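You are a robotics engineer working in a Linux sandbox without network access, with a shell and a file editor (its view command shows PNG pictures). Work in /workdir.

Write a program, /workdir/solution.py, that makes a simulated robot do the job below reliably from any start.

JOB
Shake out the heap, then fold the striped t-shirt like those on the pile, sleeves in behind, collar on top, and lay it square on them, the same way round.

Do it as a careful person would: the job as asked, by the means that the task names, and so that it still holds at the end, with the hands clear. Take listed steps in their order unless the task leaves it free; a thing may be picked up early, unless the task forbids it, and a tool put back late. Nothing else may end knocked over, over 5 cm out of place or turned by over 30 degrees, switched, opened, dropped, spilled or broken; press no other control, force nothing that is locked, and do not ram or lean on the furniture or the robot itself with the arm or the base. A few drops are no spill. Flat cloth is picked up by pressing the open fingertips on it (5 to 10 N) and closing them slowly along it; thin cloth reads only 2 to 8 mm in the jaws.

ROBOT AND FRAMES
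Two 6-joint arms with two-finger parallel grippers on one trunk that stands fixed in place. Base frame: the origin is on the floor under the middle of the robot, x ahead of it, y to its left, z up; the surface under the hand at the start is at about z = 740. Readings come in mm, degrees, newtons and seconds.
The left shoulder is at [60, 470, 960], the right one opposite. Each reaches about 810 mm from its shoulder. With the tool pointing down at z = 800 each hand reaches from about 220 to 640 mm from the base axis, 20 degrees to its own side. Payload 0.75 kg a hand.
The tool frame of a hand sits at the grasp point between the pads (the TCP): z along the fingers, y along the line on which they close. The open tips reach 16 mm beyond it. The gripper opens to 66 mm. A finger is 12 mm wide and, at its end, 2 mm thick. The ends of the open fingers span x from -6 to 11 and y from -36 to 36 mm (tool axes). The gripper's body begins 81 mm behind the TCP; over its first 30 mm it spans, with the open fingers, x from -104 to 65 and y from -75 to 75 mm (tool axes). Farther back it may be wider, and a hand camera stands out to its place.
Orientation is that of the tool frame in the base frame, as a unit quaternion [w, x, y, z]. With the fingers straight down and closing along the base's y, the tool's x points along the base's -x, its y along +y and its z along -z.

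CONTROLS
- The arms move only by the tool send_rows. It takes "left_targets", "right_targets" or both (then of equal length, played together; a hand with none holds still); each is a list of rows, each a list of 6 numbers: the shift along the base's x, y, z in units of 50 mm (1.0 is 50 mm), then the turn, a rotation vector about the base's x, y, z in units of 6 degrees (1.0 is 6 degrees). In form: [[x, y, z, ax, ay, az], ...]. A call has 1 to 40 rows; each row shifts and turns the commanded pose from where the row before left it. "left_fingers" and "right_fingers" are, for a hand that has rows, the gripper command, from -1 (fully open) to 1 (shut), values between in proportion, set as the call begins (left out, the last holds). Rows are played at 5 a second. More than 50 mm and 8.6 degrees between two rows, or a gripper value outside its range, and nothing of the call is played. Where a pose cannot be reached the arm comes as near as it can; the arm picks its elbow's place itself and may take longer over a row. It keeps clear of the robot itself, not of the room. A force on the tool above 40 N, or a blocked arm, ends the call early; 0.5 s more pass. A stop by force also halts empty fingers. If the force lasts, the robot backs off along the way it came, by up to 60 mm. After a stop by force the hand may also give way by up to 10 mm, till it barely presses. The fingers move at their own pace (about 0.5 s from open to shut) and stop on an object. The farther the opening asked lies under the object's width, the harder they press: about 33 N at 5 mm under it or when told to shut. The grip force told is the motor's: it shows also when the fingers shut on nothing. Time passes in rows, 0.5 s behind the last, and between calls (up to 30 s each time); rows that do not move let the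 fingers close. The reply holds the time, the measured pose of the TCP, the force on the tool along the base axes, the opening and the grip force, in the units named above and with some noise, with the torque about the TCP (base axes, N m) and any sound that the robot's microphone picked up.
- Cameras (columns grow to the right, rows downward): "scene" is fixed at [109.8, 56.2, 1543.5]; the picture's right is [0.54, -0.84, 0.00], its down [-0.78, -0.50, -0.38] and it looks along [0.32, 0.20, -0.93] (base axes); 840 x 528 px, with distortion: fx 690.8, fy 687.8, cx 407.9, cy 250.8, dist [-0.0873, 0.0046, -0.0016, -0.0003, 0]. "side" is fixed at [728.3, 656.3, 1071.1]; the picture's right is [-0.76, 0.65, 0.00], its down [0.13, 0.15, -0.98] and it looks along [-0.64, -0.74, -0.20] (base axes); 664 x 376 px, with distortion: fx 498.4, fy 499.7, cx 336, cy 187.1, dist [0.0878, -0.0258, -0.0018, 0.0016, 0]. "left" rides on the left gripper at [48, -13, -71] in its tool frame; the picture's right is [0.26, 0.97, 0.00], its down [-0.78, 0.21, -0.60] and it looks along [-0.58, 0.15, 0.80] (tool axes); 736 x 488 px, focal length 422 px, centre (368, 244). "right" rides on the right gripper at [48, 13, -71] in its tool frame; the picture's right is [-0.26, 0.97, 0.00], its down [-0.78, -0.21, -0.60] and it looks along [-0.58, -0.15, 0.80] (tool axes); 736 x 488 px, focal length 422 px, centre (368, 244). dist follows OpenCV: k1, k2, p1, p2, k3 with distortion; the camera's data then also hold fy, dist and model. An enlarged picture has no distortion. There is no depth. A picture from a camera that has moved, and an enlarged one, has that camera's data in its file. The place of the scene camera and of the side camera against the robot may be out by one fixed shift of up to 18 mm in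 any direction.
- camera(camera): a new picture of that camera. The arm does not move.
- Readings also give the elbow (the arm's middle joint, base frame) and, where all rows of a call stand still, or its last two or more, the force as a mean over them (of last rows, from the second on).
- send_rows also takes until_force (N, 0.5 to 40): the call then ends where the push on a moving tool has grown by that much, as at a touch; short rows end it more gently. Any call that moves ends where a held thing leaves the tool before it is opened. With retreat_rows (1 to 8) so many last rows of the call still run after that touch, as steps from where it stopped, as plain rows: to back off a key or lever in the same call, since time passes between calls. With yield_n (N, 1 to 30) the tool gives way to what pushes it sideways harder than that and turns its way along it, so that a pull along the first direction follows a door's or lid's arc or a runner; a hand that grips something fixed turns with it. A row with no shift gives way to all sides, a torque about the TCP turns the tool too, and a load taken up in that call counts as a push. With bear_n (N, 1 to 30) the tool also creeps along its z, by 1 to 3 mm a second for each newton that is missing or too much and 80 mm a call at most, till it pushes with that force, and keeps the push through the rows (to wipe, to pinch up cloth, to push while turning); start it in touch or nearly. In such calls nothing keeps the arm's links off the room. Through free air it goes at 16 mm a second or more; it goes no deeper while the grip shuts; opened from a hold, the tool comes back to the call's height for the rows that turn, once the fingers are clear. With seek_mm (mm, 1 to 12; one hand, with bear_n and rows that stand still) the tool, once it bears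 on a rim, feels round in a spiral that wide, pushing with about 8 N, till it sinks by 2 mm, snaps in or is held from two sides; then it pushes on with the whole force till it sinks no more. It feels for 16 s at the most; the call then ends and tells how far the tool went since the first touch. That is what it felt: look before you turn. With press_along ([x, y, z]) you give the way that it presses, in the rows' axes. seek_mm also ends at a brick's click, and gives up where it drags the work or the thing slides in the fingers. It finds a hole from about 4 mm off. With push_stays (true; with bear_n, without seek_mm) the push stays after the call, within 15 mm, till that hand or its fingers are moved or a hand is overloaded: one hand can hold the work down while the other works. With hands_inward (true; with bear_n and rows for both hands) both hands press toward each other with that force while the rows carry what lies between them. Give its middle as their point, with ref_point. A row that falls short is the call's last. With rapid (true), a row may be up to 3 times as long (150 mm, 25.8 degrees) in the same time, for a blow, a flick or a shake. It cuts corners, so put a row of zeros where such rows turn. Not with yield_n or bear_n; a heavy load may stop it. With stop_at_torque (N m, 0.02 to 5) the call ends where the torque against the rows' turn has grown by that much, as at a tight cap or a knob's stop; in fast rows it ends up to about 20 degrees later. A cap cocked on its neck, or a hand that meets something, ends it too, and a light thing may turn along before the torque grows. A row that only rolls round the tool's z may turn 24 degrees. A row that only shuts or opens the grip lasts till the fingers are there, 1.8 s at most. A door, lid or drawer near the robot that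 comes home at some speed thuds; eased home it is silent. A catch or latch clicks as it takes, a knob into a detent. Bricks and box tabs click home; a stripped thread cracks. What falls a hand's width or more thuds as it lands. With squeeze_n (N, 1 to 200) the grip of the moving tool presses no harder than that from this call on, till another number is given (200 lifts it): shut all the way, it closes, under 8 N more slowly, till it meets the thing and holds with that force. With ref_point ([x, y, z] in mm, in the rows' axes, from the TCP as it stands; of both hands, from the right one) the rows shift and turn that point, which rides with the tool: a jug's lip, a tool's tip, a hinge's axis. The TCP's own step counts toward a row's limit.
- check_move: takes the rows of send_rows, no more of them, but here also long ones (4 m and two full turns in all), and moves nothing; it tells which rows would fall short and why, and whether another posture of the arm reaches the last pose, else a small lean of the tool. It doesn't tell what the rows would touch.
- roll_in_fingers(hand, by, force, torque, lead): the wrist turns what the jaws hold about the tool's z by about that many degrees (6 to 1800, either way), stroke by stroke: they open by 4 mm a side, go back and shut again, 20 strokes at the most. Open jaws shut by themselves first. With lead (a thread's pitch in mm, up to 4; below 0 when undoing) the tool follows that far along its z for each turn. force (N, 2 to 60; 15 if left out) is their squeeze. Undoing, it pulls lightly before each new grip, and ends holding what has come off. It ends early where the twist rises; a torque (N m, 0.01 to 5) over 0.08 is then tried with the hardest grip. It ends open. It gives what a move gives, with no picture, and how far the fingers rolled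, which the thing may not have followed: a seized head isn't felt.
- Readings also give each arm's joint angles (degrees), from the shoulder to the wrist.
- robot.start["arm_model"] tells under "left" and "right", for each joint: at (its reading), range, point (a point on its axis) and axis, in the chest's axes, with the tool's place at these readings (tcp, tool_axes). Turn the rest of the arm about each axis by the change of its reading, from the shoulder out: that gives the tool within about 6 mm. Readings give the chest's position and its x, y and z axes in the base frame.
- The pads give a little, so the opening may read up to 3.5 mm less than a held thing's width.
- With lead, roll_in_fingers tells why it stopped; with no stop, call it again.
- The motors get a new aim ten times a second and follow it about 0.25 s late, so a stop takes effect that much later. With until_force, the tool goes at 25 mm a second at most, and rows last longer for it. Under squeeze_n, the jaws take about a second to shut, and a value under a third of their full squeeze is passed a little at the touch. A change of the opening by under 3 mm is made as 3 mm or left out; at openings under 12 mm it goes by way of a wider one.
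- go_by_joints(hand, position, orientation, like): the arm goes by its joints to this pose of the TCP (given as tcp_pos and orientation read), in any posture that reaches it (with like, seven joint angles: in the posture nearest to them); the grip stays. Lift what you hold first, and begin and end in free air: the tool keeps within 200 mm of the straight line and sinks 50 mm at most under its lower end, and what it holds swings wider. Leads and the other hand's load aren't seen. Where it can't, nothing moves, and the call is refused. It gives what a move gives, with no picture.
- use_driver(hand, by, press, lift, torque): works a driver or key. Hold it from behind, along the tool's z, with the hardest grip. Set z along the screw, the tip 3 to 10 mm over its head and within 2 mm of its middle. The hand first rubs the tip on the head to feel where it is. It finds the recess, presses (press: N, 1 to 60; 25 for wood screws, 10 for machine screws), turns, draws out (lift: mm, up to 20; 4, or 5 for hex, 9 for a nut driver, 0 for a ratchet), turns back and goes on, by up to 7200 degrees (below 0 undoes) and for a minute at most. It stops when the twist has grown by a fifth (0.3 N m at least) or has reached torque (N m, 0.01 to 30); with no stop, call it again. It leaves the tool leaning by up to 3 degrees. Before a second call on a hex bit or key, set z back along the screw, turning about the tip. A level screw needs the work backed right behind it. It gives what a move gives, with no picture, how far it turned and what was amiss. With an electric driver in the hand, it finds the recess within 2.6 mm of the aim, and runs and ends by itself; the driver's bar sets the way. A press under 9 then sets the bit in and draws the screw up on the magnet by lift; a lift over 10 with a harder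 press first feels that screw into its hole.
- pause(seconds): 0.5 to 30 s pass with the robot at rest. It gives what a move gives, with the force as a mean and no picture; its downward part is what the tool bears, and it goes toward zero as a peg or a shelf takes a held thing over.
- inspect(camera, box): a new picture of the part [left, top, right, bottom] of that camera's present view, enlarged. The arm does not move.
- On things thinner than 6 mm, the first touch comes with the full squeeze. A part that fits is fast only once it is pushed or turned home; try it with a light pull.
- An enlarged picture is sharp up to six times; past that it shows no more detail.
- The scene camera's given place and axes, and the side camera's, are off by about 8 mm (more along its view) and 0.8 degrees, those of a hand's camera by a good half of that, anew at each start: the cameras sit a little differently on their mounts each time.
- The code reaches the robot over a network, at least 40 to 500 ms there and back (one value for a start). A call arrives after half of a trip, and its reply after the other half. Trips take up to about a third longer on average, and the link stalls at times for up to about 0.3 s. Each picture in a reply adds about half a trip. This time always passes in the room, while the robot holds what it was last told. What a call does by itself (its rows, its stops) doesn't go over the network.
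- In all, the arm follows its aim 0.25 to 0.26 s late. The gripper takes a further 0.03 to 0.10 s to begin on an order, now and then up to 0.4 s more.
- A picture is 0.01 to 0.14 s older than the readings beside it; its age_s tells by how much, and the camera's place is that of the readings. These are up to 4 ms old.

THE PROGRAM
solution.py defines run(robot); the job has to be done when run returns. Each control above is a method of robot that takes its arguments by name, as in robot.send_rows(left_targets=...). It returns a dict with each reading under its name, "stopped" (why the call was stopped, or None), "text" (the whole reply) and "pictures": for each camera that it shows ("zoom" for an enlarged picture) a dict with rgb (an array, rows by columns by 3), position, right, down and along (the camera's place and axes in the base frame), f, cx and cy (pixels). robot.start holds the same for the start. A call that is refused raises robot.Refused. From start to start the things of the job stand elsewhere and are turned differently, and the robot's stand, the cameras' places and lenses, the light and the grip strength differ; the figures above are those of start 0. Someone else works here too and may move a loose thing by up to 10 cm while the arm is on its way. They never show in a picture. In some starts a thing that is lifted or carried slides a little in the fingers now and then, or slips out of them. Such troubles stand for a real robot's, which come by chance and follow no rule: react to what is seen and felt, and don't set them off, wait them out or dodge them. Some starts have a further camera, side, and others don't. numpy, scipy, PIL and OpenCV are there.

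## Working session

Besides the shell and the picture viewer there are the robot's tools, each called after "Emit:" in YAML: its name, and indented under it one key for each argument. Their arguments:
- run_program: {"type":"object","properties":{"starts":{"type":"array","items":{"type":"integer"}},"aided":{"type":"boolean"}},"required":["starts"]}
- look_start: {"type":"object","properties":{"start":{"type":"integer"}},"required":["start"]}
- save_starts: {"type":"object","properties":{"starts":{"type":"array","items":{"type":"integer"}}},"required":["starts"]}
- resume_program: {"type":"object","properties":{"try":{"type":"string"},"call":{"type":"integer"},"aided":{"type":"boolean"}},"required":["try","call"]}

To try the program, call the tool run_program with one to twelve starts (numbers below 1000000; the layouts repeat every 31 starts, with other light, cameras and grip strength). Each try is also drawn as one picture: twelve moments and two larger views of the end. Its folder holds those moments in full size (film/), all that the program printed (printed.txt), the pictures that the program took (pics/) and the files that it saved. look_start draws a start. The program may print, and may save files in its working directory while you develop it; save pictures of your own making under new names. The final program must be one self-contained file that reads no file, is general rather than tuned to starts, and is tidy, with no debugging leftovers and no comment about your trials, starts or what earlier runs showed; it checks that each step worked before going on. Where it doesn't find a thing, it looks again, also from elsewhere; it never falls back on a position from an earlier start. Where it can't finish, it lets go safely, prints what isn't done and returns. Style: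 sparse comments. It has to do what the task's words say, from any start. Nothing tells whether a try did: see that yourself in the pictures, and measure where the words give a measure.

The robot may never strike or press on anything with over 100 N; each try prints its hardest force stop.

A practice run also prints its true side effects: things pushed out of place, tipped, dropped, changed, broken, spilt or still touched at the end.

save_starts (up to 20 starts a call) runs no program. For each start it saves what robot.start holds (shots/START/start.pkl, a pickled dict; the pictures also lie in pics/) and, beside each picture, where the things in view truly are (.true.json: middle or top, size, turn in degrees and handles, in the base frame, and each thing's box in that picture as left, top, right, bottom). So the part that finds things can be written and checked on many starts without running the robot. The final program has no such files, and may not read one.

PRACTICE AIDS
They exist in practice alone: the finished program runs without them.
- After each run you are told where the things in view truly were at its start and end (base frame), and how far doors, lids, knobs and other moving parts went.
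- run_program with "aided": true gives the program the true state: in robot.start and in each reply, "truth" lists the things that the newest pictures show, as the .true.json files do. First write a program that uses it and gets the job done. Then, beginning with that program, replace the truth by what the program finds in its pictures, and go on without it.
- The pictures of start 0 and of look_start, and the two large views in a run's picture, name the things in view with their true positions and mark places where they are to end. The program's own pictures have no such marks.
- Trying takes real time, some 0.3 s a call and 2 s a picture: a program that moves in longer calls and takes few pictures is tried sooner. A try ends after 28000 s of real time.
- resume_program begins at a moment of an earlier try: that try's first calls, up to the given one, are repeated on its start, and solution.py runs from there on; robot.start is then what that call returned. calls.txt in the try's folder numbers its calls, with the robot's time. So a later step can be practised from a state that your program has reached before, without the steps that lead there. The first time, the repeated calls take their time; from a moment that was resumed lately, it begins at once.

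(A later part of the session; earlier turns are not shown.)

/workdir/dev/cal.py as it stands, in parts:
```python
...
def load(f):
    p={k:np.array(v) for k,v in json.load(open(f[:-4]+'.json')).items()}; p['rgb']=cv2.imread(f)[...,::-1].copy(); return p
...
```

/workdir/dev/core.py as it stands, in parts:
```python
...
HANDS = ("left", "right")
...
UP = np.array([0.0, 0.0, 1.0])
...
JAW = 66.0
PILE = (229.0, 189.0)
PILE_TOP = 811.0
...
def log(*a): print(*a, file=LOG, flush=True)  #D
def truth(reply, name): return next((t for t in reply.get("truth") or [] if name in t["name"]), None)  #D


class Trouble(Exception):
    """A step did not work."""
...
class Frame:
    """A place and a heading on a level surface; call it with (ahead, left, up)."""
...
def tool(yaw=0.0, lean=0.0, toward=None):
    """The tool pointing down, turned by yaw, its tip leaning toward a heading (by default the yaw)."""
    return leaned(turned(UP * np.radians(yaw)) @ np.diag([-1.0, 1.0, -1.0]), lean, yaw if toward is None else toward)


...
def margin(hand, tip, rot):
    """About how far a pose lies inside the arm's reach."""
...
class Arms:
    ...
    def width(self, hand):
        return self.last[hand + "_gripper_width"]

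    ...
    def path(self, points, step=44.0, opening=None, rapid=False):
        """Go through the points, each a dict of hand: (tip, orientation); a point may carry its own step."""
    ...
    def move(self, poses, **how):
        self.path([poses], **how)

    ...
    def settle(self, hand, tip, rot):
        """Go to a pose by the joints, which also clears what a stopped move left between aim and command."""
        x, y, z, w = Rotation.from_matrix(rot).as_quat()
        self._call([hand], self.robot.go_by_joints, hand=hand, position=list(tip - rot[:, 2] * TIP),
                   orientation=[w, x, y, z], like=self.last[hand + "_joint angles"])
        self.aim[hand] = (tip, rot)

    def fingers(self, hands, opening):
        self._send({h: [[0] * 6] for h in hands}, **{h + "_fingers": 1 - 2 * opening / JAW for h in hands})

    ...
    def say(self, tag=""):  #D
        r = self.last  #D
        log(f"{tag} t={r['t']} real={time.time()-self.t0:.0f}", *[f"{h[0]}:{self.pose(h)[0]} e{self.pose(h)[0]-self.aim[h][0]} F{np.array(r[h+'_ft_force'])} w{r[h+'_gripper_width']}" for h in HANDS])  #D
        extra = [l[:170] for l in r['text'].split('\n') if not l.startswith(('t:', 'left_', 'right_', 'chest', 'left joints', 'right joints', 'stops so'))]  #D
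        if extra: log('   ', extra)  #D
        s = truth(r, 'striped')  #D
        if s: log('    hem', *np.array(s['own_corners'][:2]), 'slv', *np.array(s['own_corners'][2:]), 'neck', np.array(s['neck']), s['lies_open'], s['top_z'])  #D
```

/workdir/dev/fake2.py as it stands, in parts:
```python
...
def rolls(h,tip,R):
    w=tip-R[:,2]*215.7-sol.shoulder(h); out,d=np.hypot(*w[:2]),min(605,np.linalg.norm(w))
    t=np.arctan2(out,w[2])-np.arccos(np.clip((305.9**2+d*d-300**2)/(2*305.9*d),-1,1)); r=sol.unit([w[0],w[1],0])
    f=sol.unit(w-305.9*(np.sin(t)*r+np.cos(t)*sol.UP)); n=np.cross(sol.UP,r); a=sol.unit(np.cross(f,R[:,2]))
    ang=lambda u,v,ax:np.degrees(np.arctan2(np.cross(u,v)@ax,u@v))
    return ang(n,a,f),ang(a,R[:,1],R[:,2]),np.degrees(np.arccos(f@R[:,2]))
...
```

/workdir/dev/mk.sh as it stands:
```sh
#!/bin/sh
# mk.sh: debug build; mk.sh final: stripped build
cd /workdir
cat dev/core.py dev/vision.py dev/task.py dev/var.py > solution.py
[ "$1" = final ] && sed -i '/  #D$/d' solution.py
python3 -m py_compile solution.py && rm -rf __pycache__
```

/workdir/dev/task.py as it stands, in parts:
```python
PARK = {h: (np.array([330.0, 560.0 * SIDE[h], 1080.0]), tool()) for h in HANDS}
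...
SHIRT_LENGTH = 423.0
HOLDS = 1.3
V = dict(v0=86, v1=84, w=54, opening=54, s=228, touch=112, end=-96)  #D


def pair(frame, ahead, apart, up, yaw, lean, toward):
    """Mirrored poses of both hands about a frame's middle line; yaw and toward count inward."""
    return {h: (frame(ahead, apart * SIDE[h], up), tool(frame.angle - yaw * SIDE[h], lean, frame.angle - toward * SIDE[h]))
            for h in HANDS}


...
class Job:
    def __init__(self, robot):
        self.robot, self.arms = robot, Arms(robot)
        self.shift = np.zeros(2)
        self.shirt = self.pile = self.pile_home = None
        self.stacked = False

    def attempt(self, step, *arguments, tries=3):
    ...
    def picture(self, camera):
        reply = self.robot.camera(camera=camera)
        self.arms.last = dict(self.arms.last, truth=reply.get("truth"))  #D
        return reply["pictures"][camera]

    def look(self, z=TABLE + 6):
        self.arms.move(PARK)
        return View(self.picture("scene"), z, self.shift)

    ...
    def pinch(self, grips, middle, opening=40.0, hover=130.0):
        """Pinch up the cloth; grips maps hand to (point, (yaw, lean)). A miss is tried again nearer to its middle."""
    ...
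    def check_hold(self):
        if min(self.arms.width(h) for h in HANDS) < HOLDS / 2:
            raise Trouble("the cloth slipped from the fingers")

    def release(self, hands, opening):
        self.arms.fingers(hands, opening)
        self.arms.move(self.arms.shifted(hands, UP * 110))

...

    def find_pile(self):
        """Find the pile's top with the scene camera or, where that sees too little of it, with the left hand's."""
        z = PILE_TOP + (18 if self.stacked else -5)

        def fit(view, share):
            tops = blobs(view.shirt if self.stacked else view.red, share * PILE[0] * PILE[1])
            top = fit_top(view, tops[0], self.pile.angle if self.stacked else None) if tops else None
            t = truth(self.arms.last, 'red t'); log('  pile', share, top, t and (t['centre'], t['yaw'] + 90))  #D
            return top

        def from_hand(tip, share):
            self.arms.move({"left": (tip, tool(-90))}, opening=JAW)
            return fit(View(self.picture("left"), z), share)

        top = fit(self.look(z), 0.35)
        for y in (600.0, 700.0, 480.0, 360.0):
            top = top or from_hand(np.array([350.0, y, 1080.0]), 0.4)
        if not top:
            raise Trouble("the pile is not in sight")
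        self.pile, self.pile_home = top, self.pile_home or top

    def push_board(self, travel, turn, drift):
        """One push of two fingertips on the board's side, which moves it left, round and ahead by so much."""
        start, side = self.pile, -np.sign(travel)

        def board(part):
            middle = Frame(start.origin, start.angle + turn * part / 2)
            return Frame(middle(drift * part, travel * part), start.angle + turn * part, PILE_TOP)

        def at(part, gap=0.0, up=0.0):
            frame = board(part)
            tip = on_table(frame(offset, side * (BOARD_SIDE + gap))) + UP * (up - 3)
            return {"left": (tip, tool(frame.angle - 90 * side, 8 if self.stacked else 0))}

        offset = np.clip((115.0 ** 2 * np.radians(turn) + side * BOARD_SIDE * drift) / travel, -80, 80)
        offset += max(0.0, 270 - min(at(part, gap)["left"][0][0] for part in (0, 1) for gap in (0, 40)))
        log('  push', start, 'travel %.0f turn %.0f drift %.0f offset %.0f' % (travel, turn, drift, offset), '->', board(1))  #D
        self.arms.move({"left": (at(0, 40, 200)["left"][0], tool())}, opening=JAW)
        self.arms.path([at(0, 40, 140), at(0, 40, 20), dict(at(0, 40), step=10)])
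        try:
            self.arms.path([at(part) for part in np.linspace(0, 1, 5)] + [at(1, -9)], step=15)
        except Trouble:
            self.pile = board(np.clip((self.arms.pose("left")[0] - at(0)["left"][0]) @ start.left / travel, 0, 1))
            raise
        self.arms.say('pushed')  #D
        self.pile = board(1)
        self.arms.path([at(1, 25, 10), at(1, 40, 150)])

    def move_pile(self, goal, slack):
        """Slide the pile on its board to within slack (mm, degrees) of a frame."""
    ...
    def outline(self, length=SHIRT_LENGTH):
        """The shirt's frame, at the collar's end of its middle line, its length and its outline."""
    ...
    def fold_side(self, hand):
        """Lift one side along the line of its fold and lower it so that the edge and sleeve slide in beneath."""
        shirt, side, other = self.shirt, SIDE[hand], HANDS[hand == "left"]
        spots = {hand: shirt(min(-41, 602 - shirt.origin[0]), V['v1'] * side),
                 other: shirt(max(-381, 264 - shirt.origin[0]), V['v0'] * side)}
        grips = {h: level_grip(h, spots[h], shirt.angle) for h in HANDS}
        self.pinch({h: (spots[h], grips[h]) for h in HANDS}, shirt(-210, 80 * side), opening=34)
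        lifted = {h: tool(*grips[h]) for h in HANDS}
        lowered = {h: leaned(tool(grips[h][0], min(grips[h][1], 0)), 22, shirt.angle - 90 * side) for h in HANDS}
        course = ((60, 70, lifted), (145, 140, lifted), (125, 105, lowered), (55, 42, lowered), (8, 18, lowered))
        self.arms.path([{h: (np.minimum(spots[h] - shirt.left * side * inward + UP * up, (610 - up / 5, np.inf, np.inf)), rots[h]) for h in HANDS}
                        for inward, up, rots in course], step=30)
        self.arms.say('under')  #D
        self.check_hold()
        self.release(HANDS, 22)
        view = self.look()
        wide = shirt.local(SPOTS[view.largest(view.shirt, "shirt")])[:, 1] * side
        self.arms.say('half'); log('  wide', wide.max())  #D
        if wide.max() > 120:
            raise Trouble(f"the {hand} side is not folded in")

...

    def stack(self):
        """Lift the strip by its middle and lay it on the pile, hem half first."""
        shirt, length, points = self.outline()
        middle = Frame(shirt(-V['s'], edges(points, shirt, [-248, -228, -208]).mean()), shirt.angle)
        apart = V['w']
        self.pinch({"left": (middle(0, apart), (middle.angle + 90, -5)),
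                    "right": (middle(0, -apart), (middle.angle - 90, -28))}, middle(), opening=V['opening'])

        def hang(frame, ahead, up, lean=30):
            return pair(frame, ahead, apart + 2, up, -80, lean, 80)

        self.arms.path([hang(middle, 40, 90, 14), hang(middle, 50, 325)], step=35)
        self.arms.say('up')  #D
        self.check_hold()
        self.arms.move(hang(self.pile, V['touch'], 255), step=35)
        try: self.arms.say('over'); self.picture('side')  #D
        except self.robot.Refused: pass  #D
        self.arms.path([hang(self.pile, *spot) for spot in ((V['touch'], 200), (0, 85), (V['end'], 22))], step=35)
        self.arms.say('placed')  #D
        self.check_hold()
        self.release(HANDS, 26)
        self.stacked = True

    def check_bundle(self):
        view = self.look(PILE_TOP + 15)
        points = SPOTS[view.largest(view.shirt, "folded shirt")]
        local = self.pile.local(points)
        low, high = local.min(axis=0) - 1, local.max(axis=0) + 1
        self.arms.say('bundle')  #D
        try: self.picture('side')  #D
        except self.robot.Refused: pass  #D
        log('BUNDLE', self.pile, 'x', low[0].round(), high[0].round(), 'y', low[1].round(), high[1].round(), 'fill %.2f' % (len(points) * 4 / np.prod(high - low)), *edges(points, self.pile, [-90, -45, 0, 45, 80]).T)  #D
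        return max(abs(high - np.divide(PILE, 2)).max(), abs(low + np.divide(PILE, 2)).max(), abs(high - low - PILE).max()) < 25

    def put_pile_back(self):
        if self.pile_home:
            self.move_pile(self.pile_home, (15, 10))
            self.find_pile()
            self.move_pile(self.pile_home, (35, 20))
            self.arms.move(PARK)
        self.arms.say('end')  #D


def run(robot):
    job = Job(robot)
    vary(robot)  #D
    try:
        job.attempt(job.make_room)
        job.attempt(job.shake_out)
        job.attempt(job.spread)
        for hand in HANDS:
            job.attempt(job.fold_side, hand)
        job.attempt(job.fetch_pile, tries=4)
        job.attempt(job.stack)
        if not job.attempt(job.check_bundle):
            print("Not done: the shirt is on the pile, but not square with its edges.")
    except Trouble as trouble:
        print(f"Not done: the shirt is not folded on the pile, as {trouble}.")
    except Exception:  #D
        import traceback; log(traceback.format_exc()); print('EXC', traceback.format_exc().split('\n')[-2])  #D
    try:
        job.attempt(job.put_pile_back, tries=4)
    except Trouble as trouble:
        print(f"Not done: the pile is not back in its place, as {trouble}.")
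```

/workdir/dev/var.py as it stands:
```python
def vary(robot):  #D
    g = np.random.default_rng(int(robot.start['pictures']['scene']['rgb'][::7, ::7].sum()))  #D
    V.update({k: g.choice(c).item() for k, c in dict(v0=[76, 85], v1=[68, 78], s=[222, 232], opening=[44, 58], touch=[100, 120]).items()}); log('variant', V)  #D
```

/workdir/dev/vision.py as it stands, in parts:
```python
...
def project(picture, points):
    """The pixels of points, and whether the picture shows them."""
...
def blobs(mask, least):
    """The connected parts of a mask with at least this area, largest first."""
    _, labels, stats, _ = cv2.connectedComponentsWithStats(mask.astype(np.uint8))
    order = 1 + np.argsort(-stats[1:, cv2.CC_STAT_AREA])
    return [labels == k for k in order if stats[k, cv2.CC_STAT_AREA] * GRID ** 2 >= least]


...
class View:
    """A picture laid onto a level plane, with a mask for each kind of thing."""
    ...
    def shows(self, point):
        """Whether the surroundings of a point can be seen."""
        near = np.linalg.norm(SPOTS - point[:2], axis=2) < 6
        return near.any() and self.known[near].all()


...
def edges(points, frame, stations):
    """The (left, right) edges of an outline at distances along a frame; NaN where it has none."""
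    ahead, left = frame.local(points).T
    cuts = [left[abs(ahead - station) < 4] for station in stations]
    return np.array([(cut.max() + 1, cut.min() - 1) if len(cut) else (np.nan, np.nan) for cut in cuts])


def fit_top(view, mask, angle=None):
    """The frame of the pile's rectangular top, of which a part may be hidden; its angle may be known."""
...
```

View /workdir/view/m.jpg

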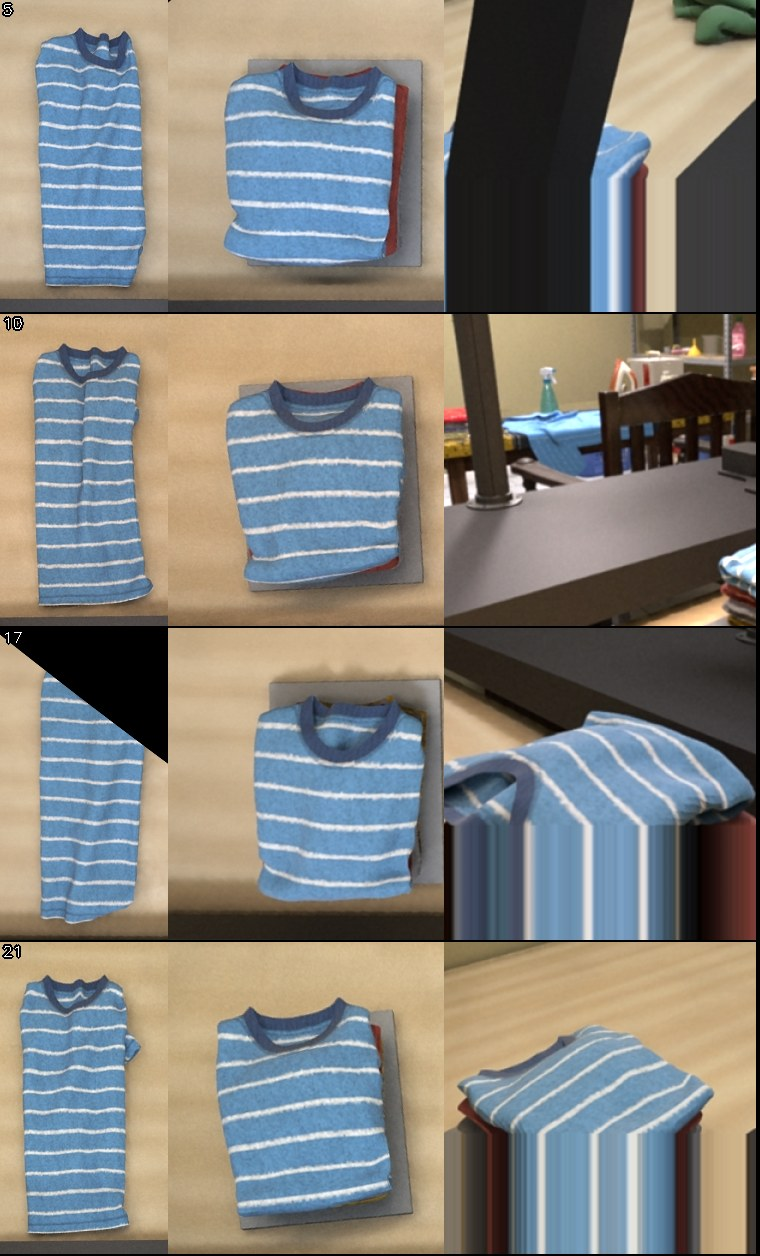

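```bash
cd /workdir; for s in 2 5 6 8 9 10 13 17 20 21 22 28; do echo "$s $(grep variant runs/023_start$s/log.txt | cut -c9-28) $(awk '/^strip/{f=1} /^up/{f=0} f&&/^shut/' runs/023_start$s/log.txt | grep -o 'w[0-9.]*' | tr '\n' ' ') $(grep 'BUNDLE bundle' runs/023_start$s/log.txt | cut -c15-)"; done
cat dev/core.py dev/vision.py > /tmp/cv.py; cd /tmp; cat > /tmp/share.py <<'E'
import pickle,json,glob,sys
sys.path.insert(0,'/tmp')
from cv import *
for n in range(40):
    st=pickle.load(open(f'/workdir/shots/{n}/start.pkl','rb')); T={}
    for k in (n%31,n%31+31):
        for f in glob.glob(f'/workdir/shots/{k}/pics/*.true.json'):
            for t in json.load(open(f))['things']: T[t['name']]=t
    t=T.get('folded red t-shirt')
    if not t: print(n,'no truth'); continue
    P=Frame(t['centre'],t['yaw']+90,811)
    g=np.array([P(a,b) for a in np.linspace(-114,114,20) for b in np.linspace(-94,94,20)])
    sh=project(st['pictures']['scene'],g)[2].mean()
    if sh<0.7: print(n,P,'in picture %.2f'%sh)
E
python3 /tmp/share.py
```

```text
2 (-80, 30, 54, 0) ('s w6.8 w6.7  x -131.0 108.0 y -98.0 92.0 fill 0.83 [88. 84. 85. 81. 82.] [-88. -90. -97. -91. -90.]
5 (-110, 45, 54, 8) (' w6.8 w7.0  x -121.0 105.0 y -88.0 106.0 fill 0.86 [ 91.  95. 101. 106.  95.] [-86. -86. -86. -84. -83.]
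6 (-80, 30, 54, 0) ('l w7.7 w8.1  x -118.0 109.0 y -102.0 106.0 fill 0.84 [ 93.  98. 102. 105.  94.] [ -86.  -89. -102.  -91.  -90.]
8 (-105, 32, 54, 0) (' w5.0 w4.2 w5.1 w4.0  x -115.0 101.0 y -108.0 95.0 fill 0.84 [87. 83. 91. 95. 76.] [ -88. -102. -108. -102.  -89.]
9 (-80, 30, 54, 0) ('s w7.7 w7.4  x -117.0 97.0 y -111.0 97.0 fill 0.84 [95. 92. 96. 95. 88.] [ -89.  -99. -106. -111.  -94.]
10 (-110, 45, 54, 8) (' w6.1 w5.6  x -125.0 104.0 y -100.0 101.0 fill 0.84 [ 85.  93.  98. 101.  93.] [ -86.  -89.  -99.  -98. -100.]
13 (-105, 32, 54, 0) (' w6.4 w6.7  x -119.0 102.0 y -111.0 105.0 fill 0.83 [101.  98. 105. 104.  91.] [ -83.  -99. -109. -110.  -98.]
17 (-110, 45, 54, 8) (' w7.0 w4.3 w7.0 w7.7  x -111.0 118.0 y -103.0 88.0 fill 0.88 [86. 83. 88. 87. 85.] [ -84.  -91.  -98. -103. -102.]
20 (-105, 32, 54, 0) (' w6.5 w8.4  x -122.0 116.0 y -95.0 107.0 fill 0.81 [ 87.  93. 101. 107.  97.] [-89. -91. -95. -93. -81.]
21 (-110, 45, 54, 8) (' w8.2 w6.7  x -129.0 107.0 y -93.0 94.0 fill 0.89 [89. 90. 94. 90. 86.] [-90. -88. -92. -90. -87.]
22 (-105, 32, 54, 0) (' w7.5 w6.4  x -122.0 106.0 y -100.0 106.0 fill 0.87 [ 96.  98. 104. 104.  96.] [ -92.  -94.  -98. -100. -100.]
28 (-80, 30, 54, 0) ('l w7.7 w6.7  x -123.0 109.0 y -98.0 99.0 fill 0.88 [95. 97. 98. 98. 92.] [-94. -94. -90. -96. -96.]
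16 (386,541 @0.0) in picture 0.57
17 no truth
18 (386,500 @-16.0) in picture 0.02
19 (335,478 @-12.0) in picture 0.66
29 (402,305 @6.0) in picture 0.44
33 (311,448 @6.0) in picture 0.55
34 (420,318 @-19.0) in picture 0.28
```

```bash
cd /workdir; cp dev/task.py dev/task_023.py; python3 - <<'E'
import re
s=open('dev/task.py').read()
def rep(a,b):
    global s
    assert s.count(a)==1,(s.count(a),a); s=s.replace(a,b)
rep('''HOLDS = 1.3
V = dict(v0=86, v1=84, w=54, opening=54, s=228, touch=112, end=-96)  #D
''','''HOLDS = 1.3
HOLDS_ALL_LAYERS = 5.3
''')
rep("V['v1'] * side","82 * side"); rep("V['v0'] * side","80 * side")
rep("    vary(robot)  #D\n","")
rep('''        self.shirt = self.pile = self.pile_home = None
''','''        self.shirt = self.pile = self.pile_home = self.home_post = None
''')
a=s.index('    def find_pile(self):'); b=s.index('    def push_board(')
s=s[:a]+'''    def see_pile(self, post=None):
        """The pile's top as the scene camera sees it, or the left hand's from over a post; None if too little shows."""
        z = PILE_TOP + (18 if self.stacked else -5)
        if post is None:
            view = self.look(z)
        else:
            rot = tool(-75, -36)
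            self.arms.move({"left": (post - rot @ (48, -13, -87), rot)}, opening=JAW)
            view = View(self.picture("left"), z)
        tops = blobs(view.shirt if self.stacked else view.red, 0.35 * PILE[0] * PILE[1])
        top = fit_top(view, tops[0], self.pile.angle if self.stacked else None) if tops else None
        t = truth(self.arms.last, 'red t') or truth(self.arms.last, 'board'); log('  pile', post, top, t and (t['centre'], t['yaw'] + 90))  #D
        return top

    def find_pile(self):
        """Look for the pile, with the hand too if need be, and note where it stood at first."""
        top, post = self.see_pile(), None
        if not top:
            sightings = (self.see_pile(np.array([380.0, y, 1150.0])) for y in (520, 340, 680))
            rough = next(filter(None, sightings), None)
            post = rough and rough(0, 0, 260)
            top = rough and self.see_pile(post)
        if not top:
            raise Trouble("the pile is not in sight")
        if not self.pile_home:
            self.pile_home, self.home_post = top, post
        self.pile = top

'''+s[b:]
a=s.index('    def stack(self):'); b=s.index('    def check_bundle(')
s=s[:a]+'''    def stack(self):
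        """Lift the strip by its middle, so that it folds in half, and lay it on the pile, hem half first."""
        shirt, _, points = self.outline()
        middle = Frame(shirt(-226, edges(points, shirt, [-246, -226, -206]).mean()), shirt.angle)
        grips = {"left": (middle(0, 54), (middle.angle + 90, -5)), "right": (middle(0, -54), (middle.angle - 90, -28))}
        self.pinch(grips, middle(), opening=62)
        thin = [h for h in HANDS if self.arms.width(h) < HOLDS_ALL_LAYERS]
        if thin:
            self.arms.fingers(thin, JAW)
            self.pinch({h: (grips[h][0] - UP * 5, grips[h][1]) for h in thin}, middle(), opening=JAW, hover=30)

        def hang(frame, ahead, up, apart=48, yaw=-110, lean=45):
            return pair(frame, ahead, apart, up, yaw, lean, 80)

        self.arms.path([hang(middle, 30, 70, 54, -90, 20), hang(middle, 50, 325)], step=35)
        self.arms.say('up')  #D
        self.check_hold()
        self.arms.move(hang(self.pile, 115, 255), step=35)
        self.arms.say('over')  #D
        self.check_hold()
        course = ((115, 205), (7, 88), (-53, 45, 54, -95, 36), (-91, 22, 57, -85, 30))
        self.arms.path([hang(self.pile, *spot) for spot in course], step=35)
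        self.arms.say('placed')  #D
        self.stacked = True
        self.release(HANDS, 26)

'''+s[b:]
a=s.index('    def put_pile_back(self):'); b=s.index('def run(robot)')
s=s[:a]+'''    def put_pile_back(self):
        """Push the pile to where it stood, as seen from the same place as then."""
        goal = home = self.pile_home
        for slack in ((15, 10), (18, 15), (18, 15)):
            self.move_pile(goal, slack)
            seen = self.see_pile(self.home_post)
            if not seen or np.linalg.norm(seen.origin - self.pile.origin) > 60:
                self.find_pile()
                seen = self.pile
            log('  back', home, 'reckoned', self.pile, 'seen', seen)  #D
            if np.linalg.norm(home.origin - seen.origin) < 30:
                self.arms.move(PARK)
                self.arms.say('end'); self.picture('scene')  #D
                return
            goal = Frame(self.pile.origin + home.origin - seen.origin, home.angle)
        raise Trouble("the pile's board does not go where it is pushed")


'''+s[b:]
rep('''    try:
        job.attempt(job.put_pile_back, tries=4)
''','''    try:
        if job.pile_home:
            job.attempt(job.put_pile_back)
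''')
open('dev/task.py','w').write(s)
c=open('dev/core.py').read()
c=c.replace('like=self.last[hand + "_joint angles"])','like=[0, -10, 0, 100, 0, 85, 0])')
open('dev/core.py','w').write(c)
E
sed -i 's# dev/var.py##' dev/mk.sh; rm dev/var.py; dev/mk.sh; python3 dev/fake2.py 2>&1 | cut -c1-250 | head -90
```

```text
0 calls 60 t 138 (392,506 @6.0) (2, (393,506 @5.0))
1 calls 66 t 148 (331,319 @-22.0) (3, (332,323 @-20.2))
2 calls 60 t 135 (315,447 @6.0) (2, (318,452 @8.7))
3 calls 74 t 171 (423,316 @-19.0) (5, (414,321 @-18.4))
4 calls 75 t 172 (388,488 @-16.0) (4, (386,482 @-14.3))
5 calls 60 t 135 (375,437 @-5.0) (2, (372,441 @-2.9))
6 calls 69 t 160 (391,466 @17.0) (4, (392,470 @20.4))
7 calls 66 t 149 (376,262 @0.0) (3, (364,262 @2.1))
8 calls 60 t 135 (323,439 @2.0) (2, (328,445 @2.3))
9 calls 69 t 157 (346,408 @-9.0) (4, (349,411 @-14.8))
10 calls 69 t 159 (383,439 @12.0) (4, (379,437 @9.2))
11 calls 60 t 142 (328,597 @-5.0) (2, (325,597 @-6.0))
12 calls 66 t 148 (364,334 @-24.0) (3, (363,334 @-25.5))
13 calls 65 t 147 (361,419 @11.0) (3, (362,417 @5.3))
14 calls 70 t 162 (331,557 @-7.0) (3, (326,558 @-9.0))
15 calls 69 t 164 (391,564 @-17.0) (4, (385,564 @-20.4))
16 calls 60 t 140 (390,540 @0.0) (2, (397,542 @2.4))
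17 calls 60 t 136 (380,430 @0.0) (2, (385,427 @-2.3))
18 calls 75 t 173 (389,498 @-16.0) (4, (390,498 @-20.0))
19 calls 75 t 171 (338,477 @-12.0) (4, (342,478 @-16.1))
     10 ['_send', 'pinch', 'shake_out', 'attempt'] {'gap': (19,)}
     11 ['_send', 'fingers', 'pinch', 'shake_out', 'attempt'] {'gap': (19,)}
     12 ['_send', 'shake_out', 'attempt'] {'gap': (19,)}
20 calls 69 t 159 (399,424 @-9.0) (4, (398,420 @-14.1))
21 calls 69 t 159 (382,465 @-30.0) (4, (381,459 @-31.4))
22 calls 69 t 160 (337,427 @26.0) (4, (339,423 @24.5))
23 calls 69 t 163 (369,515 @-28.0) (4, (374,518 @-29.8))
24 calls 66 t 149 (355,277 @0.0) (3, (357,279 @-2.4))
25 calls 60 t 135 (388,353 @0.0) (2, (392,357 @-4.9))
26 calls 75 t 176 (364,568 @16.0) (4, (359,571 @17.5))
27 calls 74 t 173 (398,440 @24.0) (5, (394,439 @26.7))
28 calls 69 t 158 (336,419 @29.0) (4, (339,421 @32.4))
29 calls 70 t 162 (405,305 @6.0) (4, (406,305 @5.0))
30 calls 69 t 160 (324,522 @-11.0) (4, (322,526 @-9.2))
```

```bash
cd /workdir; sed -i 's/rot = tool(-75, -36)/rot = tool(-105, -37, -90)/' dev/task.py; dev/mk.sh; cat > /tmp/t.py <<'E'
import sys; sys.argv=['x','99999']
src=open('/workdir/dev/fake2.py').read().split('for n in (map')[0]; exec(src)
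rot=sol.tool(-105,-37,-90); print(np.round(rot@(-.58,.15,.8),2).tolist(), np.round(rot@(.26,.97,0),2).tolist())
for post in [(380,520,1150),(380,340,1150),(380,680,1150),(320,600,1071),(420,600,1071),(420,260,1071),(320,260,1071),(350,215,1071)]:
    tip=np.array(post)-rot@(48,-13,-87); print(post,tip,round(sol.margin('left',tip,rot)),np.array(rolls('left',tip,rot)))
E
python3 /tmp/t.py
```

```text
[-0.01, 0.0, -1.0] [1.0, 0.0, 0.0]
(380, 520, 1150) [ 380.  533. 1051.] 106 [36. 91. 91.]
(380, 340, 1150) [ 380.  353. 1051.] 55 [ 30.  71. 108.]
(380, 680, 1150) [ 380.  693. 1051.] 149 [ 37. 113.  74.]
(320, 600, 1071) [320. 613. 972.] 168 [40. 92. 69.]
(420, 600, 1071) [420. 613. 972.] 132 [39. 93. 72.]
(420, 260, 1071) [420. 273. 972.] 64 [ 27.  64. 105.]
(320, 260, 1071) [320. 273. 972.] 73 [ 22.  52. 102.]
(350, 215, 1071) [350. 228. 972.] 57 [ 23.  54. 107.]
```

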